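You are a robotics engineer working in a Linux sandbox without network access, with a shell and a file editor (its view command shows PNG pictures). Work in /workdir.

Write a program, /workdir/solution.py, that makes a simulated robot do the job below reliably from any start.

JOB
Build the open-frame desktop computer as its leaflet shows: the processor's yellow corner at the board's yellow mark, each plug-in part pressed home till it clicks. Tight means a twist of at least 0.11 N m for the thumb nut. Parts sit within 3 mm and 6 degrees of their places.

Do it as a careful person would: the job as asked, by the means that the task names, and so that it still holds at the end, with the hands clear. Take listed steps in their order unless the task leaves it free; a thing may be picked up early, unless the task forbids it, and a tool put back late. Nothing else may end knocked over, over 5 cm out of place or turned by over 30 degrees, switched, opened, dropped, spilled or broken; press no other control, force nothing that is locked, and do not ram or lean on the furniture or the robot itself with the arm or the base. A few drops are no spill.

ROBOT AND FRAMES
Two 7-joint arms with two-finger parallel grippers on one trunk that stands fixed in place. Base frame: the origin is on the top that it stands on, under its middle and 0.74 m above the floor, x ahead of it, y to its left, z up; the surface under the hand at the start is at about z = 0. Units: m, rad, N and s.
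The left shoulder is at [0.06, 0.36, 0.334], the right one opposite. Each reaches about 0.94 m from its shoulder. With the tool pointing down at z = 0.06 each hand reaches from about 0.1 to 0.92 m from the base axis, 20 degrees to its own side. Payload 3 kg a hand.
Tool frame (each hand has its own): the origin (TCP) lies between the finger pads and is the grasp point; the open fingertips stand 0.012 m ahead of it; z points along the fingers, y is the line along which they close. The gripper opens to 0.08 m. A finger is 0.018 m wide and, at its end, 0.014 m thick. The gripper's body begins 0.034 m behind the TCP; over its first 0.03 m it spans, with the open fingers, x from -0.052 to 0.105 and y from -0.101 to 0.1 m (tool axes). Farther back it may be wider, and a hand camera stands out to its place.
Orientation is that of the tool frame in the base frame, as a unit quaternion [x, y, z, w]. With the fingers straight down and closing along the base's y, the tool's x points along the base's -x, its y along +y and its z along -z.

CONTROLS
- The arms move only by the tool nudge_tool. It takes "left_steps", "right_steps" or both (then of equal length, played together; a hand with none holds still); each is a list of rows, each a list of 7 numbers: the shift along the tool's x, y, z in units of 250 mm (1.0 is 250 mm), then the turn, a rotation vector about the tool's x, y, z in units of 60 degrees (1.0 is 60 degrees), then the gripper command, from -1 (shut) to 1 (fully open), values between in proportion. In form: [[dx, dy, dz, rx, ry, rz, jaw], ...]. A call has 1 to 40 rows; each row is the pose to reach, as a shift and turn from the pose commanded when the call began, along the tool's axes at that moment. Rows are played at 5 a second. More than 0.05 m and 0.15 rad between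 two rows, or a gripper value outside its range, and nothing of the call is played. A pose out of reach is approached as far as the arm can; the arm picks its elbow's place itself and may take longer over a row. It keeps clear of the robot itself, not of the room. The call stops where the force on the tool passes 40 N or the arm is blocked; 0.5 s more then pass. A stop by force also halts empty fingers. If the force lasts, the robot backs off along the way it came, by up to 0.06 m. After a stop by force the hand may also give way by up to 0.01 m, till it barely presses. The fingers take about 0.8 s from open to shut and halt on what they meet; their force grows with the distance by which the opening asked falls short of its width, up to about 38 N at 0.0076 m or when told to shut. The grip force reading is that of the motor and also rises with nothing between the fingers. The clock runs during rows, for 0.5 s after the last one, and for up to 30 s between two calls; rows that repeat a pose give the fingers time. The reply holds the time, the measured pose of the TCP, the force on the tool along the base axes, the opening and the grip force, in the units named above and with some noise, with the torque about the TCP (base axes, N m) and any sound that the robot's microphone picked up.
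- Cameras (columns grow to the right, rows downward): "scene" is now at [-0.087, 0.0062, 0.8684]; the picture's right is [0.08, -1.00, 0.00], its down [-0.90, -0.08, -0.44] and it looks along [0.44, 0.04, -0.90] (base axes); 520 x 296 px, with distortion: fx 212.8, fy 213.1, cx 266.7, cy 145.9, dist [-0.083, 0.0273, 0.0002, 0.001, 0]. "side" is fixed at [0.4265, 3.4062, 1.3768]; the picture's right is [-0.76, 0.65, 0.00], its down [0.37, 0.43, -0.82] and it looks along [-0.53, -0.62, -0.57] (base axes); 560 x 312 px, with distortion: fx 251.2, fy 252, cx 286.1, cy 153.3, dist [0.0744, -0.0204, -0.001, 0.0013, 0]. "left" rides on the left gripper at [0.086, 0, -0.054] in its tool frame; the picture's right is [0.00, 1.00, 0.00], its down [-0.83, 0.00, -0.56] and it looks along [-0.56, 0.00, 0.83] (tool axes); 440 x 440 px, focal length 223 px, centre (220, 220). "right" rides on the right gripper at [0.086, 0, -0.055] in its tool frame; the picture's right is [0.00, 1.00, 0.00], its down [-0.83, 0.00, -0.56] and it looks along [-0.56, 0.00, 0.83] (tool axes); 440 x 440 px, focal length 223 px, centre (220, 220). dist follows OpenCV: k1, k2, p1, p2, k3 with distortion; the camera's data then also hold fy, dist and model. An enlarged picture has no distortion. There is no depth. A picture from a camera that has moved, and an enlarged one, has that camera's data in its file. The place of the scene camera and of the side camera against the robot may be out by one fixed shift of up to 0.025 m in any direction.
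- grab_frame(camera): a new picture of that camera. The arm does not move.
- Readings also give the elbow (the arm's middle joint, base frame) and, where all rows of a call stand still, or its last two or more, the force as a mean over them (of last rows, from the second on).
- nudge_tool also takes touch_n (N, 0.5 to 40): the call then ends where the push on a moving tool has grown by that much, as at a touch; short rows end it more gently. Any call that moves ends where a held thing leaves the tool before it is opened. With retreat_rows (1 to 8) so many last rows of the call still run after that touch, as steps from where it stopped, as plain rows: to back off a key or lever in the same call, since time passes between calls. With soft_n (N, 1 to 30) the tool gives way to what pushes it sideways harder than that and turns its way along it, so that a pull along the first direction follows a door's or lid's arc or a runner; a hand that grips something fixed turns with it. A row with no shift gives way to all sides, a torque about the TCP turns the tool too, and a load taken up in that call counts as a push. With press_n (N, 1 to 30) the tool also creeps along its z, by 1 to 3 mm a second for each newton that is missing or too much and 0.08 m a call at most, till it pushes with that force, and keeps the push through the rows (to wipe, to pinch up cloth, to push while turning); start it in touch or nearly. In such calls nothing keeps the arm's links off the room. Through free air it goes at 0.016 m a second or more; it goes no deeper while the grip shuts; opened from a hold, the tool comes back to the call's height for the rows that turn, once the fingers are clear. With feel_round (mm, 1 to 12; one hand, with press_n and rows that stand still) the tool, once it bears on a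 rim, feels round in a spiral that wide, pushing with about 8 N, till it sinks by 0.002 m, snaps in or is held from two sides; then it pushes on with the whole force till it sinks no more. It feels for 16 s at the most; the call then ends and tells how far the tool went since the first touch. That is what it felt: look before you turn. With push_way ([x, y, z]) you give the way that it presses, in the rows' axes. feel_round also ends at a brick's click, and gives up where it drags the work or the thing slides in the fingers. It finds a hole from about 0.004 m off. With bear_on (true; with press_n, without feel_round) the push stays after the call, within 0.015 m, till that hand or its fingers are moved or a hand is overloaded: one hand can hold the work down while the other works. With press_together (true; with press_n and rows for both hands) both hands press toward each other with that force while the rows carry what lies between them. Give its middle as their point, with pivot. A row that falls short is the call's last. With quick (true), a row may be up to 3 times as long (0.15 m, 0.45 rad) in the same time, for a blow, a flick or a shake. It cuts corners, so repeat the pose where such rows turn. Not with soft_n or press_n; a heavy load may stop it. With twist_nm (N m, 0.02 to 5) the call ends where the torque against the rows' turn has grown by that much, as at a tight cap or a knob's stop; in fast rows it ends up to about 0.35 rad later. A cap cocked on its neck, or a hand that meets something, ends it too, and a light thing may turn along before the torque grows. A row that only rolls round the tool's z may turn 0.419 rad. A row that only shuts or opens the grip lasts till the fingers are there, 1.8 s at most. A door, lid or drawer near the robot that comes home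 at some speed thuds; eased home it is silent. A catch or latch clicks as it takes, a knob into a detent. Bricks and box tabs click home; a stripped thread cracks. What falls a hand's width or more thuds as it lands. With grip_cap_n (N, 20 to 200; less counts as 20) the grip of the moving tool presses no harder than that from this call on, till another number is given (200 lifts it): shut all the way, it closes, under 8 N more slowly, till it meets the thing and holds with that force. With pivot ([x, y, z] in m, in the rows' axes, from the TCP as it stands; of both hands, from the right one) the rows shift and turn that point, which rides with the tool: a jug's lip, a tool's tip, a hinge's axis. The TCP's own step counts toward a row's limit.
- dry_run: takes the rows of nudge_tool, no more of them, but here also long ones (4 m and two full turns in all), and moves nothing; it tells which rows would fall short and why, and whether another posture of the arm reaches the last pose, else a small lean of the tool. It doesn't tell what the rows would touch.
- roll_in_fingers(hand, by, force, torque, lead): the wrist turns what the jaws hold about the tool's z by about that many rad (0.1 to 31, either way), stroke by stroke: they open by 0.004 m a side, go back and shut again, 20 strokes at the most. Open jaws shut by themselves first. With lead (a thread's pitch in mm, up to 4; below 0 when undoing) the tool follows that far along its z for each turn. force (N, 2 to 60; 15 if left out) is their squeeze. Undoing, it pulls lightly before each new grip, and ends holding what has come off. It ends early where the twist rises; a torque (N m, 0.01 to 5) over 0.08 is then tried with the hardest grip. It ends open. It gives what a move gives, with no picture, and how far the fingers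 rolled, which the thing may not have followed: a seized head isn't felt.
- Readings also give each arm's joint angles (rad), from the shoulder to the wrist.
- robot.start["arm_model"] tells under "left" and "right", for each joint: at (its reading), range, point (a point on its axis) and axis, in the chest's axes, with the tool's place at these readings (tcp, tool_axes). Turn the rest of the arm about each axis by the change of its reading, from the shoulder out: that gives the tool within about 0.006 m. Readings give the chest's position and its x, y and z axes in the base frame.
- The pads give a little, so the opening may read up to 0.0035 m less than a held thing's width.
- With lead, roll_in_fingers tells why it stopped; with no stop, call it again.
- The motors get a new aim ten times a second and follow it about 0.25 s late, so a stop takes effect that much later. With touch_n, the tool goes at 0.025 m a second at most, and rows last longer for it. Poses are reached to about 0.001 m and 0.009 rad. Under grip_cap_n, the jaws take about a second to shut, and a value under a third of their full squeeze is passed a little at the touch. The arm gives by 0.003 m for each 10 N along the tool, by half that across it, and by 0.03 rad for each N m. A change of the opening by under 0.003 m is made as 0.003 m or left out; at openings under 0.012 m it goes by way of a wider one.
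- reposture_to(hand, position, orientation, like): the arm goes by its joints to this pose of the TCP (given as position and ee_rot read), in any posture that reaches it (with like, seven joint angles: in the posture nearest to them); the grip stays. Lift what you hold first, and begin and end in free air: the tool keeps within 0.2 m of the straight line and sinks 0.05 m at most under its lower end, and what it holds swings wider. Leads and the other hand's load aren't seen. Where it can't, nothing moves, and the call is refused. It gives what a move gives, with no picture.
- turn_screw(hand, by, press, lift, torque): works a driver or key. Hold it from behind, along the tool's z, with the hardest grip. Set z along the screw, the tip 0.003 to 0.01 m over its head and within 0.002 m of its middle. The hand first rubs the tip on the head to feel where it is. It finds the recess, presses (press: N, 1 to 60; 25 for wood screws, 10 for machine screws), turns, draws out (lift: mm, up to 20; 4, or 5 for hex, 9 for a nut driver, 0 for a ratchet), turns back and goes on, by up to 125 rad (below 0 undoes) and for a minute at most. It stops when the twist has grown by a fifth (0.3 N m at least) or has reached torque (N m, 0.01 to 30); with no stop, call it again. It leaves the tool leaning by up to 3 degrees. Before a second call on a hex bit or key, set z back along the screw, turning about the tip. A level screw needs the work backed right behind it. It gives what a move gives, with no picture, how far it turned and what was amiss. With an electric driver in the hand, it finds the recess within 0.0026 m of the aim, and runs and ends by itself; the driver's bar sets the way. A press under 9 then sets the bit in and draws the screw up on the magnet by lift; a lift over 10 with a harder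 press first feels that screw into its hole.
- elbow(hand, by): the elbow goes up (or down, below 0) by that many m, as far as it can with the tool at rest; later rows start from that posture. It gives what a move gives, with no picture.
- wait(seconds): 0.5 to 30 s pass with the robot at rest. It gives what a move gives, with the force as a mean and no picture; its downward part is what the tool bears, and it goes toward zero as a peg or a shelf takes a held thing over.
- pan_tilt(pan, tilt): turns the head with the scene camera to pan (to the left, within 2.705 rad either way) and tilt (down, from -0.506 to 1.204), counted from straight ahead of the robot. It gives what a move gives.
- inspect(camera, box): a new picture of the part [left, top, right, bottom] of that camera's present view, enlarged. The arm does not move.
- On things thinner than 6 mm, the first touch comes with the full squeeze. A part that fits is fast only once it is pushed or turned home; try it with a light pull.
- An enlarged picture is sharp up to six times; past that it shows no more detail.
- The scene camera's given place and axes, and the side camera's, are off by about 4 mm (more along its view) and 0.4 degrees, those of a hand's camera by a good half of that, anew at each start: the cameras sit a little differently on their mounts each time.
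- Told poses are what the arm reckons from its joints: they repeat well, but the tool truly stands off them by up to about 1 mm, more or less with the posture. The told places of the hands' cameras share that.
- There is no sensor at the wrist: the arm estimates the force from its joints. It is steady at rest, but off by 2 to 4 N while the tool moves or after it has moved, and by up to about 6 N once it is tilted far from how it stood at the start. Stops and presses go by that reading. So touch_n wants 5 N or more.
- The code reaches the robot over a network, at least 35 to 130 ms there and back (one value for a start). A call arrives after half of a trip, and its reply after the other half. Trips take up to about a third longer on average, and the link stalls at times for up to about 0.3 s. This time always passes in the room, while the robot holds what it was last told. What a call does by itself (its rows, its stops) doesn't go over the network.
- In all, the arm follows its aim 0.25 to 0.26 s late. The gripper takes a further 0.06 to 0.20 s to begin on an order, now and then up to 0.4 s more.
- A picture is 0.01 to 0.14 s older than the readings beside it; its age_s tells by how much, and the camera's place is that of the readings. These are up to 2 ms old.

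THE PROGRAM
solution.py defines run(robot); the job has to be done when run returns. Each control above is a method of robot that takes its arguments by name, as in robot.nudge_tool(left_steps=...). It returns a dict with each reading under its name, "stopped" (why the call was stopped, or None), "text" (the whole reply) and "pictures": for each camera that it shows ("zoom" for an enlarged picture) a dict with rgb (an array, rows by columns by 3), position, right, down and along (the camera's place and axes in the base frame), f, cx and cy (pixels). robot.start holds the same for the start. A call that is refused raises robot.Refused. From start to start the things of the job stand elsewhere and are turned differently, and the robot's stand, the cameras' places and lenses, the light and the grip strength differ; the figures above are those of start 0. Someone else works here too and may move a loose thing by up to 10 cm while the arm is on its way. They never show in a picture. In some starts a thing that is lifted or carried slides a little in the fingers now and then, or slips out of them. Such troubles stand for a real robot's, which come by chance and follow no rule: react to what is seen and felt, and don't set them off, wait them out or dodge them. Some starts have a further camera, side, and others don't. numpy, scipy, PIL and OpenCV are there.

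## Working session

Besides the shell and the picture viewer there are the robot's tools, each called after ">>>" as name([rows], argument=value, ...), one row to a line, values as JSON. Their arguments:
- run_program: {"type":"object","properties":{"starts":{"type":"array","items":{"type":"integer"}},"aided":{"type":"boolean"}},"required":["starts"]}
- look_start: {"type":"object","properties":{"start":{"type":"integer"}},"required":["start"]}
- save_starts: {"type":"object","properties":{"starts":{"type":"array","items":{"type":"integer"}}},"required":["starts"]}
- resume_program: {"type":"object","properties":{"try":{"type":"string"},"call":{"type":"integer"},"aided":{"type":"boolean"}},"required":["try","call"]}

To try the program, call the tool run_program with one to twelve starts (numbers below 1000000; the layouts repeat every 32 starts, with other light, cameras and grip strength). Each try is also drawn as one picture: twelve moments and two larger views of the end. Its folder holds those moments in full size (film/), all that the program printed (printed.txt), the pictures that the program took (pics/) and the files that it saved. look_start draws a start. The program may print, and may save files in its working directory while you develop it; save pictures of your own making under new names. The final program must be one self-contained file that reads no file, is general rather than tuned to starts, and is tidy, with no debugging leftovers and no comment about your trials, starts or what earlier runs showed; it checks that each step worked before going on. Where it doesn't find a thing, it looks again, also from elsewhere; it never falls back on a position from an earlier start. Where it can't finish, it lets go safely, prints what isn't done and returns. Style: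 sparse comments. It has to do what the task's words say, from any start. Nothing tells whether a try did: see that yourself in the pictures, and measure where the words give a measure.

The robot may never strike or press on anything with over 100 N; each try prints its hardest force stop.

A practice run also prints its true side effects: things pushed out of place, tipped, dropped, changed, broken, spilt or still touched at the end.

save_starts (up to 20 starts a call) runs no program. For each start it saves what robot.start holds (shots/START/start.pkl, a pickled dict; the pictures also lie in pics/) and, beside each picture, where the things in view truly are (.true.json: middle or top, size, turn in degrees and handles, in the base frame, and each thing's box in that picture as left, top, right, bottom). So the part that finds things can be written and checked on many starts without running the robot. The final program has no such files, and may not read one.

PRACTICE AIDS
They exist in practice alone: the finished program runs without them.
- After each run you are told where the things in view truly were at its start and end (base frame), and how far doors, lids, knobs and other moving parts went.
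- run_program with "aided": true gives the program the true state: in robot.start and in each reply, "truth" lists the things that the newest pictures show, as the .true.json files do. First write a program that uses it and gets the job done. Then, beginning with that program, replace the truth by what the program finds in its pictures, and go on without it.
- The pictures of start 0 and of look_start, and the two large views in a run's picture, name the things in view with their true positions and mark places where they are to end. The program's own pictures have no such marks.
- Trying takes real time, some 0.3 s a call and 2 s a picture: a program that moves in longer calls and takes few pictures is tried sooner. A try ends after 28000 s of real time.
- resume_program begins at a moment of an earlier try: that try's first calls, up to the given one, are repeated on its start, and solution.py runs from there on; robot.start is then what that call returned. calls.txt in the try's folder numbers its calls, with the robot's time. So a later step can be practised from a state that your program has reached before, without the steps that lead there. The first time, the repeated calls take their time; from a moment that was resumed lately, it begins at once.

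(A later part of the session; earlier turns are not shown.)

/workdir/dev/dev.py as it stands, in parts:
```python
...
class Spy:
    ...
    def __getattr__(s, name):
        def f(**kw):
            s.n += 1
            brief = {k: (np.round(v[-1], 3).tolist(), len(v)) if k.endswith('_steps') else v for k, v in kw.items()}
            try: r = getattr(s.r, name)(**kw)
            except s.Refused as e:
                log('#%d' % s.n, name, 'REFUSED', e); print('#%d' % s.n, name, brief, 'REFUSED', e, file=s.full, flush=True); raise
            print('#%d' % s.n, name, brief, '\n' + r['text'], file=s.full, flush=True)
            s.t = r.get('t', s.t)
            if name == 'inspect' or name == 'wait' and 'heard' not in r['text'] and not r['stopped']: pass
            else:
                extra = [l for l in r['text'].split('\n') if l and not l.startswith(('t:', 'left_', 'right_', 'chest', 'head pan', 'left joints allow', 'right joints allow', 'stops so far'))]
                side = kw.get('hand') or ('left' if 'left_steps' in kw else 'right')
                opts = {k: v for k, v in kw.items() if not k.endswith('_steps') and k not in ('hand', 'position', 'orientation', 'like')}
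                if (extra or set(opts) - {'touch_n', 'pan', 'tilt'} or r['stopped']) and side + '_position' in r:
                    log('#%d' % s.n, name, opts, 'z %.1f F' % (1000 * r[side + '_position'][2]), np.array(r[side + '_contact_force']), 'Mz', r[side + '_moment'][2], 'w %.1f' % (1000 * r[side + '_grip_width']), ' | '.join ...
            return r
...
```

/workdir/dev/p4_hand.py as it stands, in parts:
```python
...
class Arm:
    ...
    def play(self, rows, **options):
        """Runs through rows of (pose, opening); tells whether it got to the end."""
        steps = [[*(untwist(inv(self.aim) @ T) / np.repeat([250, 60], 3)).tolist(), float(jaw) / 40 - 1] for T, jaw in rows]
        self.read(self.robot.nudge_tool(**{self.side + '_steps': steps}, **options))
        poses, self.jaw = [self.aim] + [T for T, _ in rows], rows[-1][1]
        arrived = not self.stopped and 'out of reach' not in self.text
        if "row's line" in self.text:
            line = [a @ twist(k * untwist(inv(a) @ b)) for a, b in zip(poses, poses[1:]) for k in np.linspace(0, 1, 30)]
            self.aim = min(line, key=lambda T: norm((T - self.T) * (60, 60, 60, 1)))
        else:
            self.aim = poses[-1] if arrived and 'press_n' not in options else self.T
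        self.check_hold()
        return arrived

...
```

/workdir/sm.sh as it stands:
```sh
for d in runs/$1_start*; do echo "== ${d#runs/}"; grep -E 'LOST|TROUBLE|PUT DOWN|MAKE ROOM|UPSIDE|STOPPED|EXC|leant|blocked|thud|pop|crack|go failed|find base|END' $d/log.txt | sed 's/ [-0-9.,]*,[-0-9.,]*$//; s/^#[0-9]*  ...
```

>>> run_program(starts=[32,34,36,37,42,46,47,44])

```text
start 32: the program ran to its end; ended at 2745 s after 1617 calls; force stops 1, the hardest at 40 N; side effects: none; picture: runs/042_start32/film.png
truly, at the start (base frame, m): open computer frame middle [0.363, 0.08, 0.019], turned -91.0 degrees; main board middle [0.346, 0.33, 0.036], turned -92.0 degrees; brass spacer middle [0.515, 0.217, 0.007], turned 65.0 degrees; brass spacer middle [0.544, 0.466, 0.007], turned 140.0 degrees; processor middle [0.53, 0.299, 0.002], turned 92.0 degrees; thumb nut middle [0.343, 0.473, 0.005], turned -25.0 degrees; thumb nut middle [0.394, 0.43, 0.005], turned 117.0 degrees; thumb nut middle [0.587, 0.47, 0.005], turned 130.0 degrees; thumb nut middle [0.331, 0.22, 0.005], turned -1.0 degrees; memory module middle [0.396, -0.092, 0.026], turned -90.0 degrees; memory module middle [0.396, -0.13, 0.026], turned -90.0 degrees; graphics card middle [0.158, -0.147, 0.01], turned 89.0 degrees; power module middle [0.421, -0.175, 0.029], turned -90.0 degrees; power button module middle [0.282, -0.291, 0.016], turned -79.0 degrees; drive module middle [0.516, -0.189, 0.007], turned -74.0 degrees; heat sink middle [0.541, 0.085, 0.02], turned -90.0 degrees
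truly, at the end (base frame, m): open computer frame middle [0.36, 0.08, 0.019], turned -92.0 degrees; main board middle [0.36, 0.08, 0.042], turned -92.0 degrees; brass spacer middle [0.439, 0.154, 0.019], turned 64.0 degrees; brass spacer middle [0.435, 0.003, 0.019], turned 138.0 degrees; processor middle [0.372, 0.09, 0.034], turned -92.0 degrees; thumb nut middle [0.282, 0.006, 0.034], turned -52.0 degrees; thumb nut middle [0.438, 0.154, 0.034], turned -85.0 degrees; thumb nut middle [0.434, 0.002, 0.034], turned 3.0 degrees; thumb nut middle [0.286, 0.158, 0.034], turned -148.0 degrees; memory module middle [0.363, 0.044, 0.048], turned -92.0 degrees; memory module middle [0.362, 0.023, 0.048], turned -92.0 degrees; graphics card middle [0.281, 0.077, 0.067], turned -92.0 degrees; wireless card middle [0.433, 0.114, 0.047], turned -92.0 degrees; boot stick middle [0.433, 0.074, 0.053], turned -92.0 degrees; power module middle [0.361, 0.003, 0.052], turned -92.0 degrees; power button module middle [0.312, 0.005, 0.044], turned -92.0 degrees
[]

start 34: the program ran to its end; ended at 2744 s after 1597 calls; force stops 0; side effects: none; picture: runs/042_start34/film.png
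truly, at the start (base frame, m): open computer frame middle [0.271, -0.052, 0.019], turned 86.0 degrees; main board middle [0.34, 0.173, 0.036], turned -92.0 degrees; brass spacer middle [0.477, 0.009, 0.007], turned -150.0 degrees; processor middle [0.484, 0.128, 0.002], turned 162.0 degrees; thumb nut middle [0.412, -0.15, 0.005], turned 2.0 degrees; thumb nut middle [0.546, 0.248, 0.005], turned -82.0 degrees; memory module middle [0.41, -0.272, 0.026], turned -95.0 degrees; memory module middle [0.407, -0.31, 0.026], turned -95.0 degrees; graphics card middle [0.288, -0.475, 0.017], turned 29.0 degrees; wireless card middle [0.432, -0.448, 0.025], turned -95.0 degrees; boot stick middle [0.384, -0.444, 0.03], turned -95.0 degrees; power module middle [0.427, -0.357, 0.029], turned -95.0 degrees; power button module middle [0.138, -0.234, 0.008], turned 141.0 degrees; drive module middle [0.533, -0.275, 0.007], turned -107.0 degrees; heat sink middle [0.497, -0.149, 0.02], turned 111.0 degrees; cooling fan middle [0.638, -0.376, 0.007], turned 110.0 degrees
truly, at the end (base frame, m): open computer frame middle [0.27, -0.052, 0.019], turned 86.0 degrees; main board middle [0.27, -0.053, 0.042], turned 86.0 degrees; brass spacer middle [0.351, 0.018, 0.019], turned 41.0 degrees; brass spacer middle [0.341, -0.134, 0.019], turned -172.0 degrees; processor middle [0.257, -0.062, 0.034], turned 86.0 degrees; thumb nut middle [0.188, -0.123, 0.034], turned 164.0 degrees; thumb nut middle [0.351, 0.018, 0.034], turned -54.0 degrees; thumb nut middle [0.34, -0.134, 0.034], turned -76.0 degrees; thumb nut middle [0.199, 0.029, 0.034], turned 167.0 degrees; memory module middle [0.269, -0.016, 0.048], turned 86.0 degrees; memory module middle [0.27, 0.005, 0.048], turned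 86.0 degrees; graphics card middle [0.349, -0.053, 0.067], turned 85.0 degrees; wireless card middle [0.196, -0.083, 0.047], turned 85.0 degrees; boot stick middle [0.197, -0.043, 0.054], turned -95.0 degrees; power module middle [0.272, 0.025, 0.052], turned -95.0 degrees; power button module middle [0.322, 0.02, 0.044], turned -94.0 degrees
[]

start 36: the program ran to its end; ended at 2837 s after 1761 calls; force stops 0; side effects: none; picture: runs/042_start36/film.png
truly, at the start (base frame, m): open computer frame middle [0.349, -0.046, 0.019], turned -90.0 degrees; main board middle [0.353, 0.181, 0.036], turned -83.0 degrees; brass spacer middle [0.454, 0.143, 0.007], turned -75.0 degrees; brass spacer middle [0.438, 0.301, 0.007], turned 45.0 degrees; brass spacer middle [0.592, 0.194, 0.007], turned -47.0 degrees; processor middle [0.511, 0.113, 0.002], turned -170.0 degrees; thumb nut middle [0.554, 0.197, 0.005], turned -60.0 degrees; thumb nut middle [0.429, 0.34, 0.005], turned -119.0 degrees; memory module middle [0.365, -0.221, 0.026], turned -91.0 degrees; memory module middle [0.364, -0.259, 0.026], turned -91.0 degrees; graphics card middle [0.301, -0.528, 0.01], turned -166.0 degrees; wireless card middle [0.4, -0.395, 0.025], turned -91.0 degrees; power module middle [0.388, -0.305, 0.029], turned -91.0 degrees; drive module middle [0.531, -0.343, 0.007], turned -100.0 degrees; heat sink middle [0.504, -0.061, 0.02], turned -179.0 degrees; cooling fan middle [0.508, -0.228, 0.007], turned -61.0 degrees
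truly, at the end (base frame, m): open computer frame middle [0.347, -0.043, 0.019], turned -89.0 degrees; main board middle [0.346, -0.043, 0.042], turned -89.0 degrees; brass spacer middle [0.27, 0.031, 0.019], turned -154.0 degrees; brass spacer middle [0.422, 0.034, 0.019], turned -15.0 degrees; brass spacer middle [0.425, -0.118, 0.019], turned -52.0 degrees; processor middle [0.358, -0.032, 0.034], turned -89.0 degrees; thumb nut middle [0.422, 0.034, 0.034], turned 56.0 degrees; thumb nut middle [0.424, -0.118, 0.034], turned 154.0 degrees; thumb nut middle [0.272, -0.12, 0.034], turned 124.0 degrees; memory module middle [0.351, -0.079, 0.048], turned -89.0 degrees; memory module middle [0.351, -0.1, 0.048], turned -89.0 degrees; graphics card middle [0.268, -0.049, 0.067], turned -89.0 degrees; wireless card middle [0.418, -0.006, 0.047], turned -89.0 degrees; boot stick middle [0.419, -0.046, 0.053], turned -89.0 degrees; power module middle [0.351, -0.12, 0.052], turned -90.0 degrees; power button module middle [0.301, -0.119, 0.044], turned 91.0 degrees
[]

start 37: the program ran to its end; ended at 2435 s after 1482 calls; force stops 0; side effects: none; picture: runs/042_start37/film.png
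truly, at the start (base frame, m): open computer frame middle [0.362, 0.026, 0.019], turned -94.0 degrees; main board middle [0.325, 0.314, 0.036], turned -93.0 degrees; brass spacer middle [0.623, 0.323, 0.007], turned -44.0 degrees; brass spacer middle [0.543, 0.256, 0.007], turned -21.0 degrees; brass spacer middle [0.455, 0.283, 0.007], turned -69.0 degrees; processor middle [0.538, 0.169, 0.002], turned 146.0 degrees; thumb nut middle [0.445, 0.365, 0.005], turned -167.0 degrees; thumb nut middle [0.483, 0.209, 0.005], turned 173.0 degrees; memory module middle [0.402, -0.191, 0.026], turned -89.0 degrees; memory module middle [0.403, -0.229, 0.026], turned -89.0 degrees; graphics card middle [0.079, -0.17, 0.01], turned 82.0 degrees; wireless card middle [0.444, -0.363, 0.025], turned -89.0 degrees; boot stick middle [0.395, -0.364, 0.03], turned -89.0 degrees; power module middle [0.429, -0.273, 0.029], turned -89.0 degrees; power button module middle [0.183, 0.01, 0.008], turned -115.0 degrees; drive module middle [0.622, -0.239, 0.007], turned -112.0 degrees
truly, at the end (base frame, m): open computer frame middle [0.36, 0.028, 0.019], turned -95.0 degrees; main board middle [0.36, 0.029, 0.042], turned -95.0 degrees; brass spacer middle [0.43, -0.054, 0.019], turned 7.0 degrees; brass spacer middle [0.278, -0.041, 0.019], turned 5.0 degrees; brass spacer middle [0.443, 0.097, 0.019], turned -74.0 degrees; processor middle [0.372, 0.038, 0.034], turned -95.0 degrees; thumb nut middle [0.442, 0.097, 0.034], turned -43.0 degrees; thumb nut middle [0.429, -0.054, 0.034], turned 58.0 degrees; thumb nut middle [0.278, -0.041, 0.034], turned 9.0 degrees; thumb nut middle [0.291, 0.11, 0.034], turned 82.0 degrees; memory module middle [0.36, -0.008, 0.048], turned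 -95.0 degrees; memory module middle [0.359, -0.028, 0.048], turned -95.0 degrees; graphics card middle [0.281, 0.03, 0.067], turned -95.0 degrees; wireless card middle [0.434, 0.058, 0.047], turned -95.0 degrees; boot stick middle [0.432, 0.018, 0.053], turned -95.0 degrees; power module middle [0.357, -0.048, 0.052], turned -95.0 degrees
[]

start 42: the program ran to its end; ended at 3931 s after 2176 calls; force stops 0; side effects: pc chip block was pushed out of place; picture: runs/042_start42/film.png
truly, at the start (base frame, m): open computer frame middle [0.349, 0.043, 0.019], turned -86.0 degrees; main board middle [0.283, 0.271, 0.036], turned -95.0 degrees; brass spacer middle [0.576, 0.395, 0.007], turned 131.0 degrees; processor middle [0.478, 0.209, 0.002], turned 79.0 degrees; thumb nut middle [0.463, 0.347, 0.005], turned 103.0 degrees; thumb nut middle [0.47, 0.286, 0.005], turned 11.0 degrees; thumb nut middle [0.538, 0.486, 0.005], turned 59.0 degrees; thumb nut middle [0.529, 0.3, 0.005], turned 1.0 degrees; memory module middle [0.376, -0.147, 0.026], turned -86.0 degrees; memory module middle [0.378, -0.185, 0.026], turned -86.0 degrees; graphics card middle [0.164, -0.213, 0.014], turned -21.0 degrees; wireless card middle [0.425, -0.317, 0.025], turned -86.0 degrees; boot stick middle [0.377, -0.32, 0.03], turned -86.0 degrees; power module middle [0.406, -0.228, 0.029], turned -86.0 degrees; power button module middle [0.345, -0.307, 0.016], turned 69.0 degrees; drive module middle [0.532, -0.308, 0.007], turned 65.0 degrees
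truly, at the end (base frame, m): open computer frame middle [0.348, 0.045, 0.019], turned -86.0 degrees; main board middle [0.348, 0.045, 0.042], turned -86.0 degrees; brass spacer middle [0.419, 0.126, 0.019], turned 134.0 degrees; processor middle [0.359, 0.056, 0.034], turned -87.0 degrees; thumb nut middle [0.277, -0.035, 0.034], turned 87.0 degrees; thumb nut middle [0.267, 0.116, 0.034], turned -51.0 degrees; thumb nut middle [0.429, -0.025, 0.034], turned -75.0 degrees; thumb nut middle [0.419, 0.126, 0.034], turned 162.0 degrees; memory module middle [0.375, -0.147, 0.026], turned -86.0 degrees; memory module middle [0.378, -0.185, 0.026], turned -86.0 degrees; graphics card middle [0.164, -0.213, 0.014], turned -21.0 degrees; wireless card middle [0.417, 0.085, 0.047], turned -86.0 degrees; boot stick middle [0.421, 0.046, 0.053], turned -86.0 degrees; power module middle [0.405, -0.229, 0.029], turned -86.0 degrees; power button module middle [0.344, -0.307, 0.016], turned 72.0 degrees; drive module middle [0.3, 0.056, 0.038], turned 94.0 degrees
Stopped: the heat sink was not found 7
[]

start 46: the program ran to its end; ended at 2853 s after 1666 calls; force stops 0; side effects: none; picture: runs/042_start46/film.png
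truly, at the start (base frame, m): open computer frame middle [0.353, 0.032, 0.019], turned -89.0 degrees; main board middle [0.324, 0.317, 0.036], turned -100.0 degrees; brass spacer middle [0.487, 0.09, 0.007], turned -18.0 degrees; processor middle [0.507, 0.186, 0.01], turned 79.0 degrees; thumb nut middle [0.501, 0.268, 0.005], turned -143.0 degrees; thumb nut middle [0.519, 0.333, 0.005], turned -120.0 degrees; memory module middle [0.428, -0.138, 0.026], turned -93.0 degrees; memory module middle [0.425, -0.176, 0.026], turned -93.0 degrees; graphics card middle [0.242, -0.26, 0.014], turned -94.0 degrees; wireless card middle [0.456, -0.313, 0.025], turned -93.0 degrees; boot stick middle [0.408, -0.31, 0.03], turned -93.0 degrees; power module middle [0.448, -0.222, 0.029], turned -93.0 degrees; power button module middle [0.157, 0.117, 0.008], turned 72.0 degrees; drive module middle [0.547, -0.274, 0.007], turned 81.0 degrees; heat sink middle [0.594, 0.359, 0.02], turned 30.0 degrees; cooling fan middle [0.518, -0.007, 0.007], turned 67.0 degrees
truly, at the end (base frame, m): open computer frame middle [0.352, 0.033, 0.019], turned -89.0 degrees; main board middle [0.352, 0.033, 0.042], turned -89.0 degrees; brass spacer middle [0.427, 0.11, 0.019], turned -19.0 degrees; processor middle [0.364, 0.043, 0.034], turned -89.0 degrees; thumb nut middle [0.429, -0.041, 0.034], turned -123.0 degrees; thumb nut middle [0.427, 0.111, 0.034], turned 101.0 degrees; thumb nut middle [0.277, -0.044, 0.034], turned -118.0 degrees; memory module middle [0.357, -0.003, 0.048], turned -89.0 degrees; memory module middle [0.357, -0.024, 0.048], turned -89.0 degrees; graphics card middle [0.274, 0.027, 0.067], turned -89.0 degrees; wireless card middle [0.424, 0.07, 0.047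], turned -89.0 degrees; boot stick middle [0.425, 0.03, 0.053], turned -90.0 degrees; power module middle [0.357, -0.044, 0.053], turned -90.0 degrees; power button module middle [0.307, -0.043, 0.043], turned 91.0 degrees; drive module middle [0.305, 0.047, 0.038], turned 91.0 degrees; heat sink middle [0.364, 0.043, 0.056], turned 91.0 degrees
[]

start 47: the program ran to its end; ended at 2786 s after 1636 calls; force stops 0; side effects: none; picture: runs/042_start47/film.png
truly, at the start (base frame, m): open computer frame middle [0.309, 0.036, 0.019], turned 174.0 degrees; main board middle [0.336, 0.275, 0.036], turned -88.0 degrees; brass spacer middle [0.481, 0.256, 0.007], turned 153.0 degrees; brass spacer middle [0.448, 0.276, 0.007], turned -12.0 degrees; processor middle [0.531, 0.185, 0.002], turned -32.0 degrees; thumb nut middle [0.455, 0.086, 0.005], turned 162.0 degrees; thumb nut middle [0.454, 0.208, 0.005], turned -147.0 degrees; thumb nut middle [0.453, 0.162, 0.005], turned 77.0 degrees; memory module middle [0.363, -0.176, 0.026], turned -92.0 degrees; memory module middle [0.362, -0.214, 0.026], turned -92.0 degrees; graphics card middle [0.154, -0.216, 0.014], turned -45.0 degrees; wireless card middle [0.394, -0.35, 0.025], turned -92.0 degrees; power module middle [0.385, -0.26, 0.029], turned -92.0 degrees; drive module middle [0.544, -0.341, 0.007], turned -112.0 degrees; heat sink middle [0.51, -0.023, 0.02], turned -100.0 degrees; cooling fan middle [0.526, -0.187, 0.007], turned -23.0 degrees
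truly, at the end (base frame, m): open computer frame middle [0.308, 0.037, 0.019], turned 174.0 degrees; main board middle [0.308, 0.037, 0.042], turned 174.0 degrees; brass spacer middle [0.393, 0.104, 0.019], turned 159.0 degrees; brass spacer middle [0.376, -0.047, 0.019], turned -7.0 degrees; processor middle [0.317, 0.024, 0.034], turned 174.0 degrees; thumb nut middle [0.392, 0.104, 0.034], turned 166.0 degrees; thumb nut middle [0.241, 0.121, 0.034], turned -118.0 degrees; thumb nut middle [0.224, -0.03, 0.034], turned -61.0 degrees; thumb nut middle [0.375, -0.047, 0.034], turned 96.0 degrees; memory module middle [0.271, 0.037, 0.048], turned 174.0 degrees; memory module middle [0.25, 0.039, 0.048], turned 174.0 degrees; graphics card middle [0.311, 0.115, 0.067], turned 173.0 degrees; wireless card middle [0.335, -0.039, 0.047], turned 173.0 degrees; boot stick middle [0.296, -0.036, 0.053], turned -6.0 degrees; power module middle [0.23, 0.041, 0.052], turned 173.0 degrees; power button module middle [0.238, 0.091, 0.043], turned -6.0 degrees
[]

start 44: the program ran to its end; ended at 3594 s after 2116 calls; force stops 0; side effects: none; picture: runs/042_start44/film.png
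truly, at the start (base frame, m): open computer frame middle [0.226, -0.012, 0.019], turned -89.0 degrees; main board middle [0.25, 0.226, 0.036], turned -91.0 degrees; processor middle [0.41, -0.017, 0.016], turned 5.0 degrees; memory module middle [0.29, -0.186, 0.026], turned -90.0 degrees; memory module middle [0.29, -0.224, 0.026], turned -90.0 degrees; graphics card middle [0.287, -0.47, 0.01], turned 0.0 degrees; power module middle [0.315, -0.269, 0.029], turned -90.0 degrees; power button module middle [0.005, -0.236, 0.008], turned -126.0 degrees; drive module middle [0.499, -0.291, 0.007], turned -150.0 degrees; heat sink middle [0.459, 0.341, 0.02], turned -121.0 degrees; cooling fan middle [0.399, -0.111, 0.007], turned -99.0 degrees; computer leaflet middle [0.583, -0.01, 0.133], turned -90.0 degrees; processor block middle [0.422, 0.0, 0.007], turned -54.0 degrees; card holder middle [0.255, -0.274, 0.01], turned -90.0 degrees
truly, at the end (base frame, m): open computer frame middle [0.225, -0.01, 0.019], turned -90.0 degrees; main board middle [0.225, -0.01, 0.042], turned -90.0 degrees; processor middle [0.237, 0.0, 0.034], turned -90.0 degrees; thumb nut middle [0.149, -0.086, 0.034], turned -32.0 degrees; thumb nut middle [0.301, -0.086, 0.034], turned 91.0 degrees; thumb nut middle [0.3, 0.066, 0.034], turned -56.0 degrees; memory module middle [0.229, -0.046, 0.048], turned -90.0 degrees; memory module middle [0.229, -0.067, 0.048], turned -90.0 degrees; graphics card middle [0.146, -0.015, 0.067], turned -90.0 degrees; wireless card middle [0.297, 0.026, 0.047], turned -90.0 degrees; boot stick middle [0.298, -0.014, 0.053], turned -90.0 degrees; power module middle [0.229, -0.088, 0.052], turned -90.0 degrees; power button module middle [0.179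, -0.087, 0.043], turned -90.0 degrees; drive module middle [0.178, 0.004, 0.038], turned 90.0 degrees; heat sink middle [0.237, 0.0, 0.056], turned -90.0 degrees; cooling fan middle [0.237, 0.0, 0.077], turned -90.0 degrees
[]
```

```bash
cd /workdir; bash sm.sh 042 24 | cut -c1-1100; awk '/checkpoint 7 /,0' runs/042_start42/log.txt | grep -v 'option\|^pinches' | sed 's/stopped in row//; s/nudge_tool//; s/(on line)//' | cut -c1-200 | head -70
```

```text
== 042_start32
LOST processor;PUT DOWN memory module;LOST memory module;END 1617 2744.6 []
== 042_start34
LOST spacer;PUT DOWN spacer;LOST spacer;PUT DOWN power button;LOST power button;END 1597 2744.0 []
== 042_start36
LOST spacer;PUT DOWN spacer;LOST spacer;w 50.2 stopped in row 1 (right hand): the arm was blocked (arm near the robot's body); the commanded pose is n;PUT DOWN power button;LOST power button;END 1761 2837.1 []
== 042_start37
find base 0.82;END 1482 2435.2 []
== 042_start42
LOST main board;LOST heat sink;TROUBLE the heat sink was not found;TROUBLE the heat sink was not found;TROUBLE the heat sink was not found;STOPPED the heat sink was not found Traceback (most recent call last):;END 2176 3930.9 []
== 042_start44
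PUT DOWN spacer;LOST spacer;MAKE ROOM main board;PUT DOWN main board;LOST main board;LOST thumb nut;PUT DOWN memory module;LOST memory module;PUT DOWN memory module;LOST memory module;PUT DOWN memory module;LOST memory module;PUT DOWN power button;LOST power button;END 2116 3593.8 []
== 042_start46
LOST thumb nut;LOST drive;PUT DOWN processor;LOST processor;PUT DOWN graphics card;LOST graphics card;END 1666 2852.5 []
== 042_start47
LOST fan;PUT DOWN power button;LOST power button;PUT DOWN graphics card;LOST graphics card;LOST graphics card;END 1636 2785.7 []
== checkpoint 7 call 1219 t 2193.7 real 1719
plan heat sink 2.4 left grip 0.0,0.0,24.0,180.0,0.0,90.0 depth 22 open 72.0 531.9,34.5,24.0,180.0,0.0,-174.4 None
locate heat sink 0.66 0.07 532.8,37.1,0.1,-0.2,-0.0,91.4 moved 0.8,2.6,0.1,0.0,-0.2,-4.2
locate heat sink 0.65 0.12 532.8,37.1,0.3,-0.1,0.0,91.5 moved 0.0,-0.0,0.3,-0.1,0.1,0.0
room 6.0
width 55.9 for 56.0 N 34.6 -0.1,-0.0,0.0
regard heat sink 0.63 -0.2,0.1,-0.0,-0.1 0.63 -0.2,0.1,-0.0,-0.1 
#1239 reposture_to {} z 133.8 F -0.7,2.3,0.0 Mz 0.04 w 0.0 stopped (left hand): the held thing left the tool; the commanded pose is now the measured one
LOST heat sink 499.9,44.1,110.0,-4.4,3.0,94.3
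leads heat sink 3.6,586.4,-66.2,42.5,90.0 3.2,589.0,-51.6,47.7,90.0 3.0,575.8,-61.0,42.5,90.0 2.9,587.8,-80.7,20.0,180.0 2.8,577.8,-55.3,42.5,90.0 2.6,586.1,183.6,39.7,90.0
leads heat sink 6.2,520.8,158.4,20.0,180.0 5.8,589.2,221.8,28.1,90.0 5.3,588.1,221.9,28.1,90.0 5.0,587.8,213.7,28.1,90.0 5.0,590.6,-74.8,48.2,90.0 4.5,564.0,204.9,42.5,90.0
leads heat sink 5.2,581.8,220.9,28.1,90.0 4.8,583.8,223.0,28.1,90.0 4.7,583.5,211.2,28.1,90.0 4.2,583.9,200.8,28.1,90.0 3.9,584.7,195.1,28.1,90.0 3.8,-2.9,-480.6,33.8,66.1
leads heat sink 6.6,580.8,200.1,30.0,61.7 6.2,1.2,-499.2,25.3,16.6 5.6,587.1,222.2,28.1,90.0 5.4,521.2,157.1,20.0,180.0 5.3,587.8,187.1,28.1,90.0 5.1,588.0,218.2,28.1,90.0
leads heat sink 5.4,587.3,221.0,28.1,90.0 5.4,12.0,-482.2,31.7,81.0 4.5,584.2,222.0,28.1,90.0 4.3,583.0,206.2,28.1,90.0 4.2,521.1,157.1,20.0,180.0 4.1,551.5,184.1,42.5,90.0
TROUBLE the heat sink was not found
leads heat sink 3.0,586.7,-50.5,56.2,90.0 2.9,588.1,-69.5,42.5,90.0 2.8,583.4,-67.3,42.5,90.0 2.6,576.5,-55.0,42.5,90.0 2.6,589.5,-75.8,29.4,180.0 2.3,580.4,173.4,28.1,90.0
leads heat sink 6.6,519.8,153.8,20.0,180.0 6.1,590.6,221.6,28.1,90.0 5.3,587.8,221.5,28.1,90.0 5.0,587.5,212.7,28.1,90.0 4.9,590.9,195.5,28.1,90.0 4.8,587.3,200.7,28.1,90.0
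leads heat sink 4.0,584.2,208.7,28.1,90.0 3.8,-2.8,-473.5,29.4,83.5 3.8,117.8,-447.7,30.3,37.1 3.6,582.6,222.5,28.1,90.0 3.1,583.8,198.0,28.1,90.0 3.1,590.3,-54.6,42.5,90.0
leads heat sink 5.8,574.6,194.9,31.8,79.0 5.4,586.8,204.6,28.1,90.0 5.2,588.2,221.5,28.1,90.0 5.0,521.1,156.8,20.0,180.0 4.8,585.6,210.2,28.1,90.0 4.6,588.2,221.9,28.1,90.0
leads heat sink 4.9,586.1,224.4,28.1,90.0 4.6,585.6,210.8,28.1,90.0 4.3,521.0,157.8,20.0,180.0 4.2,0.5,-475.7,28.1,90.0 4.2,584.7,201.8,28.1,90.0 4.1,586.1,224.3,28.1,90.0
TROUBLE the heat sink was not found
leads heat sink 3.0,583.0,-67.9,42.5,90.0 2.9,588.0,-53.0,43.9,90.0 2.7,578.7,-65.8,42.5,90.0 2.6,587.7,-69.5,42.5,90.0 2.5,575.5,-55.4,42.5,90.0 2.3,585.0,-58.0,28.1,90.0
leads heat sink 6.7,521.4,156.7,20.0,180.0 6.5,590.7,222.6,28.1,90.0 5.3,588.2,222.2,28.1,90.0 5.2,520.2,154.8,20.0,180.0 4.9,589.5,212.8,28.1,90.0 4.9,590.3,198.0,28.1,90.0
leads heat sink 4.7,5.8,-475.6,35.7,62.3 4.6,582.7,209.9,28.1,90.0 4.5,582.1,221.6,28.1,90.0 3.8,584.1,198.4,28.1,90.0 3.5,549.1,190.9,42.5,90.0 3.5,583.5,207.1,28.1,90.0
leads heat sink 6.4,-2.2,-492.7,21.9,3.6 6.1,578.2,199.7,30.5,67.8 5.4,585.7,207.8,28.1,90.0 5.4,587.2,224.4,28.1,90.0 5.2,585.8,222.6,28.1,90.0 5.1,584.7,212.3,28.1,90.0
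#2069 reposture_to REFUSED it found no way there; nothing moved
#2071 reposture_to REFUSED it found no way there; nothing moved
#2073 reposture_to REFUSED it found no way there; nothing moved
#2075 reposture_to REFUSED it found no way there; nothing moved
leads heat sink 5.8,585.0,222.8,28.1,90.0 4.9,585.2,210.0,28.1,90.0 4.9,580.6,192.4,27.6,63.8 4.7,583.1,195.2,28.1,90.0 4.4,-1.8,-482.0,23.0,18.1 4.3,521.3,157.3,20.0,180.0
TROUBLE the heat sink was not found
STOPPED the heat sink was not found Traceback (most recent call last):
  File "solution.py", line 2720, in run
    job.build()
    ~~~~~~~~~^^
  File "solution.py", line 1970, in build
    self.fill(self.seats[0])
    ~~~~~~~~~^^^^^^^^^^^^^^^
  File "solution.py", line 1980, in fill
    self.recover()
    ~~~~~~~~~~~~^^
  File "solution.py", line 2024, in recover
    self.bench.seek(*self.missing)
    ~~~~~~~~~~~~~~~^^^^^^^^^^^^^^^
  File "solution.py", line 1602, in seek
    raise Trouble(f'the {part.name} was not found')
<run_path>.Trouble: the heat sink was not found

END 2176 3930.9 []
```

```bash
cd /workdir && ls runs/042_start42 | head -80 && ls runs/042_start42 | wc -l && wc -l dev/*.py
```

```text
1048_loc.pk
1052_loc.pk
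1060_held.pk
1064_base.pk
1066_held.pk
1070_base.pk
1072_held.pk
1083_base.pk
1083_loc.pk
1102_loc.pk
1106_loc.pk
1114_held.pk
1118_base.pk
1120_held.pk
1124_base.pk
1126_held.pk
1137_base.pk
1137_loc.pk
1144_loc.pk
1148_loc.pk
1156_held.pk
1160_base.pk
1162_held.pk
1166_base.pk
1168_held.pk
116_loc.pk
1186_loc.pk
1190_loc.pk
1198_held.pk
1202_base.pk
1204_held.pk
1208_base.pk
120_loc.pk
1210_held.pk
1226_loc.pk
1230_loc.pk
1238_held.pk
1248_seek.pk
1260_pin.pk
1269_pin.pk
1278_pin.pk
127_held.pk
1291_seek.pk
1301_pin.pk
1311_pin.pk
131_base.pk
1322_pin.pk
133_held.pk
1354_seek.pk
1365_pin.pk
1379_pin.pk
137_base.pk
1391_pin.pk
139_stud.pk
141_held.pk
1447_seek.pk
1458_pin.pk
1468_pin.pk
1480_pin.pk
1511_seek.pk
1520_pin.pk
1529_pin.pk
153_loc.pk
1541_seek.pk
1553_pin.pk
1563_pin.pk
1573_pin.pk
157_loc.pk
1585_seek.pk
1595_pin.pk
1605_pin.pk
1616_pin.pk
164_held.pk
1672_seek.pk
167_base.pk
1683_pin.pk
1693_pin.pk
169_held.pk
1704_pin.pk
1735_seek.pk
192
    53 dev/arm1.py
     7 dev/ck.py
    10 dev/dbg.py
    64 dev/dev.py
    23 dev/e1.py
    18 dev/e2.py
     8 dev/ed.py
    35 dev/kin0.py
    36 dev/lib0.py
    13 dev/m1.py
    21 dev/m10.py
    12 dev/m2.py
    15 dev/m3.py
     9 dev/m4.py
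    11 dev/m5.py
    31 dev/m6.py
    72 dev/m7.py
    34 dev/m8.py
    36 dev/m9.py
   132 dev/off.py
    90 dev/p0_base.py
   324 dev/p1_fit.py
   165 dev/p2_find.py
   140 dev/p2_parts.py
   156 dev/p2_stray.py
   207 dev/p3_arm.py
   283 dev/p4_hand.py
   254 dev/p5_bench.py
   284 dev/p6_grip.py
   741 dev/p7_job.py
    16 dev/plot.py
    25 dev/x.py
  3325 total
```

```bash
cd /workdir && cat dev/p5_bench.py
```

```text
# ---------------------------------------------------------------- what is where

# How many there are of each loose part, and the score with which one usually shows.
LOOSE = {CARD: (1, 0.8), FAN: (1, 0.9), DRIVE: (1, 1.0), PAD: (1, 0.8), PROCESSOR: (1, 1.05), SINK: (1, 0.95),
         BUTTON: (1, 0.8), NUT: (4, 1.15), SPACER: (4, 1.15)}


class Thing:
    """A part at a pose; it rides with the thing or arm that it is `on`."""

    def __init__(self, part, T, on=None):
        self.part, self.local, self.on = part, T, on
        self.fitted, self.doubtful, self.origin = False, False, T

    @property
    def T(self):
        return self.local if self.on is None else self.on.T @ self.local

    @property
    def middle(self):
        return apply(self.T, self.part.shape.middle)

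    @property
    def points(self):
        return apply(self.T, self.part.shape.points)

    def put(self, T, on):
        self.local, self.on = rigid(T if on is None else inv(on.T) @ T), on


class Bench:
    def __init__(self, robot):
        self.robot, self.things, self.room, self.clicks, self.sweeps = robot, [], [], 0, 0
        self.refused, self.barren = [], []  # tool poses that came to nothing; places where a part only seemed to be
        self.arms = [Arm(robot, side, self) for side in ('left', 'right')]
        self.arms[0].other, self.arms[1].other = self.arms[::-1]
        self.bounds = np.array([(-120.0, -760.0), (760.0, 760.0)])
        self.frame = self.board = self.holder = None

    def add(self, part, T, on=None):
        self.things.append(Thing(part, T, on))
        return self.things[-1]

    def standing(self, *but):
        return [(thing.part.shape, thing.T) for thing in self.things if thing not in but and not isinstance(thing.on, Arm)]

    def walls(self):
        return [(Shape([box(*np.outer(half, (-1, 1)).ravel(), 'any')], 1e4), T) for T, half in self.room]

    def boxes(self):
        return [(T @ pose(*shape.middle), shape.half) for shape, T in self.standing() if shape not in (LEAFLET.shape, FOOTING.shape)]

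    def dress(self, views, *but):
        """Tells the views what stands in them, leaving out what is to be looked for."""
        for view in views:
            view.others = self.standing(*but, *view.moving) + [pair for key, pair in view.moving.items() if key not in but]
        return views

    def use(self, arm):
        if not arm.other.held:
            arm.other.park()

    # ---- the first look round

    def head_view(self, frame):
        picture = self.robot.inspect(camera='scene', box=frame)['pictures']['zoom']
        return View(picture, camera_pose(picture))

    def overview(self):
        """The head camera gives the walls and the three big things."""
        self.room = [(pose(1200, 0, 0), np.array([560, 2000, 2000])), (pose(0, -1020, 0), np.array([2000, 500, 2000]))]
        for arm in self.arms:
            arm.calibrate()
        self.add(FOOTING, pose())
        for pan, tilt in (0, 1.05), (0.12, 0.95), (-0.12, 1.15):
            self.robot.pan_tilt(pan=pan, tilt=tilt)
            near, wide = self.head_view([105, 70, 415, 246]), self.head_view([40, 0, 480, 250])
            found = {part: self.big_thing(part, near) for part in (FRAME, BOARD, STOCKED)}
            leaflet = search(LEAFLET.shape, [pose(540, 0, 0, rz=-90)], [wide], grid((160, 260, 0), 6),
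                             (8, 8, 15, 0.5, 0.5, 1), 'any', 6)
            log('overview', [(p.name, round(s, 2), show(T)) for p, (s, T) in found.items()], leaflet.score, show(leaflet.T))  #dbg
            if min(score for score, _ in found.values()) > 0.35 and leaflet.score > 0.45:
                break
        else:
            raise Trouble('the frame, the board, the card holder or the leaflet was not found')
        wide.others = [(LEAFLET.shape, leaflet.T)]
        mat = search(MAT.shape, [shifted(leaflet.T, 180)], [wide], grid((60, 60, 0), 6), (8, 8, 15, 0.1, 0.1, 0.5), 'any', 6)
        self.frame, self.board = self.add(FRAME, found[FRAME][1]), self.add(BOARD, found[BOARD][1])
        self.holder = self.add(HOLDER, found[STOCKED][1])
        for part, T in IN_HOLDER:
            self.add(part, T, self.holder)
        self.leaflet = self.add(LEAFLET, pose(*leaflet.T[:2, 3], rz=-90))
        self.mat = pose(*mat.T[:2, 3])
        self.furnish()

    def big_thing(self, part, view):
        sight = Sight(view)
        T = TopView(sight, 5, self.bounds).matches(part, pose(), 1)[0][1]
        T[2, 3] = BOARD_ON_STAND if part is BOARD else 0
        fits = [refine(part.shape, T @ pose(rz=turn), [view], (8, 8, 0.1, 0.1, 0.1, 3), 'table', reach=(6, 4, 3, 2))
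                for turn in (0, 90, 180, 270)]
        return max(((fit.score + 0.5 * sight.painted(part.shape, fit.T)[0], fit.T) for fit in fits), key=lambda pair: pair[0])

    def furnish(self):
        """The walls stand behind the leaflet and along the mat's right edge; the bench's far left is taken."""
        foot, y = self.leaflet.T[0, 3], self.mat[1, 3]
        self.room = [(pose(foot + 675, 0, 0), np.array([500, 2000, 2000])), (pose(0, y - 1122, 0), np.array([2000, 500, 2000])),
                     (pose(0, y + 1120, 0), np.array([2000, 500, 200])),
                     (pose(*self.leaflet.T[:2, 3], ry=27) @ pose(60, 0, 148), np.array([62, 212, 152]))]
        self.bounds = np.array([(-60, y - 630), (foot + 180, y + 610)])

    def shift_all(self, x, y):
        for thing in self.frame, self.board, self.holder, self.leaflet:
            thing.put(shifted(thing.T, x, y), None)
        self.mat = shifted(self.mat, x, y)
        self.furnish()

    def sweep(self):
        """Pictures from above that cover the bench, each time from other places."""
        (x0, y0), (x1, y1) = self.bounds
        views, phase, self.sweeps = [], self.sweeps, self.sweeps + 1
        for arm in self.arms:
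            self.use(arm)
            side = np.sign(arm.home[1, 3])
            rows = [y for y in np.linspace(y0 + 150, y1 - 150, 5 + phase % 2) if y * side > 0]
            for k, y in enumerate(sorted(rows, key=abs)):
                for x in np.linspace(x0 + 170, x1 - 230, 2 + phase % 2)[::1 if k % 2 else -1]:
                    for pull in 0.4, 0.6, 0.8:
                        eye = np.r_[(1 - pull) * np.array([x, y]) + pull * np.array([340, 250 * side]), 470 - 40 * (phase % 3)]
                        if arm.go(hand_looking(eye, (x, y, 0), 25 * (phase % 3 and (-1) ** phase))):
                            views.append(arm.look(2.0))
                            break
        return views

    def look_down(self, place, height=430.0, span=200.0, turn=0.0, aside=(0, 0)):
        """A picture from above that takes in `span` round the place."""
        for arm in sorted(self.arms, key=lambda arm: (bool(arm.held), abs(norm(arm.chain.points[0, :2] - place[:2]) - 400))):
            self.use(arm)
            for pull in 0.1, 0.35, 0.6, 0.85:
                eye = np.r_[(1 - pull) * place[:2] + pull * np.array([340, 0.55 * arm.home[1, 3]]) + aside, height]
                if arm.go(hand_looking(eye, place, turn)):
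                    return [arm.look(np.clip(0.98 * norm(eye - place) / span, 1, 6))]
        return []

    def survey(self):
        views = self.dress(self.look_down(self.frame.middle), self.frame)
        fit = search(FRAME.shape, [self.frame.T], views, grid((39, 39, 0), 3), (5, 5, 0.1, 0.05, 0.05, 2), 'table', 3)
        if fit.score > 0.4:
            self.shift_all(*(fit.T[:2, 3] - self.frame.T[:2, 3]))
        views = self.sweep()
        for thing, shape in (self.frame, FRAME.shape), (self.board, BOARD.shape), (self.holder, STOCKED.shape):
            self.dress(views, thing, *(t for t in self.things if t.on is thing))
            fit = search(shape, [thing.T], views, grid((15, 15, 0), 3), (5, 5, 0.1, 0.05, 0.05, 2), 'table', 3)
            log('survey', thing.part.name, round(fit.score, 2), show(fit.T), show(thing.T))  #dbg
            thing.put(fit.T, None)
        self.add(REST, shifted(self.board.T, z=-self.board.T[2, 3]))
        leads = {part: [] for part in LOOSE}
        for phase, share in enumerate((0.82, 0.78, 0.66)):
            if self.missing():
                self.gather(self.sweep() if phase else views, leads, share)

    def missing(self):
        return [part for part, (count, _) in LOOSE.items() if sum(thing.part is part for thing in self.things) < count]

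    def gather(self, views, leads, share):
        """Adds the loose parts that show with that share of their usual score, the big ones first."""
        tops = [TopView(Sight(view), 2, self.bounds) for view in self.dress(views)]
        for part in self.missing():
            leads[part] += [lead for top in tops for lead in spot(top, part, part.rests)]
            for score, T in sorted(leads[part], key=lambda lead: -lead[0]):
                if score > share * LOOSE[part][1] and part in self.missing() and self.vacant(part, apply(T, part.shape.middle)):
                    self.add(part, T)
                    log('found', part.name, round(score, 2), show(T))  #dbg

    def vacant(self, part, middle):
        for thing in self.things:
            if thing.part.body is not None and thing.part is not BOARD or thing.part is PAD and part is not PROCESSOR:
                above = apply(inv(thing.T), (*middle[:2], thing.middle[2]))
                if (np.abs(above - thing.part.shape.middle) < thing.part.shape.half + 3).all():
                    return False
        return not self.on_leaflet(middle)

    def on_leaflet(self, place):
        return place[0] > self.leaflet.T[0, 3] - 2 and abs(place[1] - self.leaflet.T[1, 3]) < 212

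    # ---- looking again

    def look_round(self, place, span):
        height = place[2] + np.clip(1.5 * span, 230, 430)
        return self.dress([view for turn in (0, 120, 240)
                           for view in self.look_down(place, height, span, 0, 0.4 * height * pose(rz=turn + 60)[:2, 0])])

    def likely(self, part, T):
        middle = apply(T, part.shape.middle)
        on_robot = FOOTING.shape.distance(middle[None])[0] < 0.8 * part.shape.half.min() + 8 * (part is BUTTON)
        off_bench = (np.abs(middle[:2] - self.bounds.mean(0)) > np.ptp(self.bounds, axis=0) / 2 + 10).any()
        if off_bench or self.on_leaflet(middle) or on_robot and part in DRAB:
            return 0.0
        return 0.8 ** (on_robot + sum(norm(middle - place) < 20 for place in self.barren))

    def leads(self, relief, views, part):
        """The few likeliest poses of a missing part: by its outline if it has little colour, and by its paints."""
        found, traces = [], [Trace(view, part) for view in views]
        if part in DRAB or part is PROCESSOR:
            for top in [TopView(Sight(view), 2.5, self.bounds) for view in views]:
                found += [(2 * score - 1, T) for score, T in spot(top, part, ANY_WAY)]
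        found += [settle(relief, traces, part, place, part.radius / 2 + 8, 400)[0] for place in traces_on(relief, traces, part)]
        found = [(score * self.likely(part, T) ** 3, T) for score, T in found]
        found.sort(key=lambda lead: -lead[0])
        log('leads', part.name, *[np.r_[10 * score, apply(T, part.shape.middle), tilt_of(T)] for score, T in found[:6]])  #dbg
        return [T for score, T in found if score > max(0.1, 0.4 * found[0][0])]

    def seek(self, part, place=None, hints=()):
        """Looks for a part that is missing: at the poses `hints`, round the place where it was last, then everywhere."""
        relief, tried, leads = Relief(self.standing(), self.bounds), [], list(hints)
        for look in range(0 if place is not None else 3, 6):
            if look:
                views = self.look_round(np.r_[place[:2], 20], 50 + 120 * look) if look < 3 else self.dress(self.sweep())
                dump('seek', self.robot, views, part.shape, pose(), pose())  #dbg
                leads = self.leads(relief, views, part)
            middles, count = [apply(T, part.shape.middle) for T in leads], len(tried)
            for middle in middles:
                if len(tried) < count + 3 and all(norm(middle - other) > 15 for _, _, other in tried):
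                    views = self.look_round(middle, part.radius + 55)
                    guesses = [T for T, other in zip(leads, middles) if norm(middle - other) < 25][:4]
                    score, T = pin_down(relief, views, part, middle, guesses)
                    tried.append((score and score * self.likely(part, T), T, middle if look else middle + 99))
                    dump('pin', self.robot, views, part.shape, np.array(guesses), tried[-1][1])  #dbg
                    if tried[-1][0] > 0.8:
                        break
            score, T, _ = max(tried, key=lambda option: option[0], default=(0, None, None))
            if score > 0.8 - 0.15 * min(look, 1) - 0.03 * look:
                log('FOUND', part.name, score, show(T), apply(T, part.shape.middle))  #dbg
                thing = self.add(part, T @ overturned(part) if part.turns == 0 and T[2, 2] < 0 else T)
                thing.doubtful = score < 0.9
                return thing
        raise Trouble(f'the {part.name} was not found')

    def find_base(self, base):
        """Looks for the frame, the board or the holder when it is not where it was; tells how far it has moved."""
        for arm in self.arms:
            arm.park()
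        for turn in 0, 50, -50:
            views = self.dress(self.look_down(base.middle, 430, 260, turn), base, *(t for t in self.things if t.on is base))
            guesses = [turned(base.T, base.middle, rz=angle) for angle in range(-30, 31, 3)]
            fit = search(base.part.shape, guesses, views, grid((112, 112, 0), 4), (5, 5, 0.1, 0, 0, 2), 'table', 4)
            log('find base', fit.score, show(fit.T))  #dbg
            if fit.score > 0.3:
                moved = sum(gap(base.T, fit.T))
                base.put(fit.T, base.on)
                return moved
        raise Trouble(f'the {base.part.name} was not found')
```

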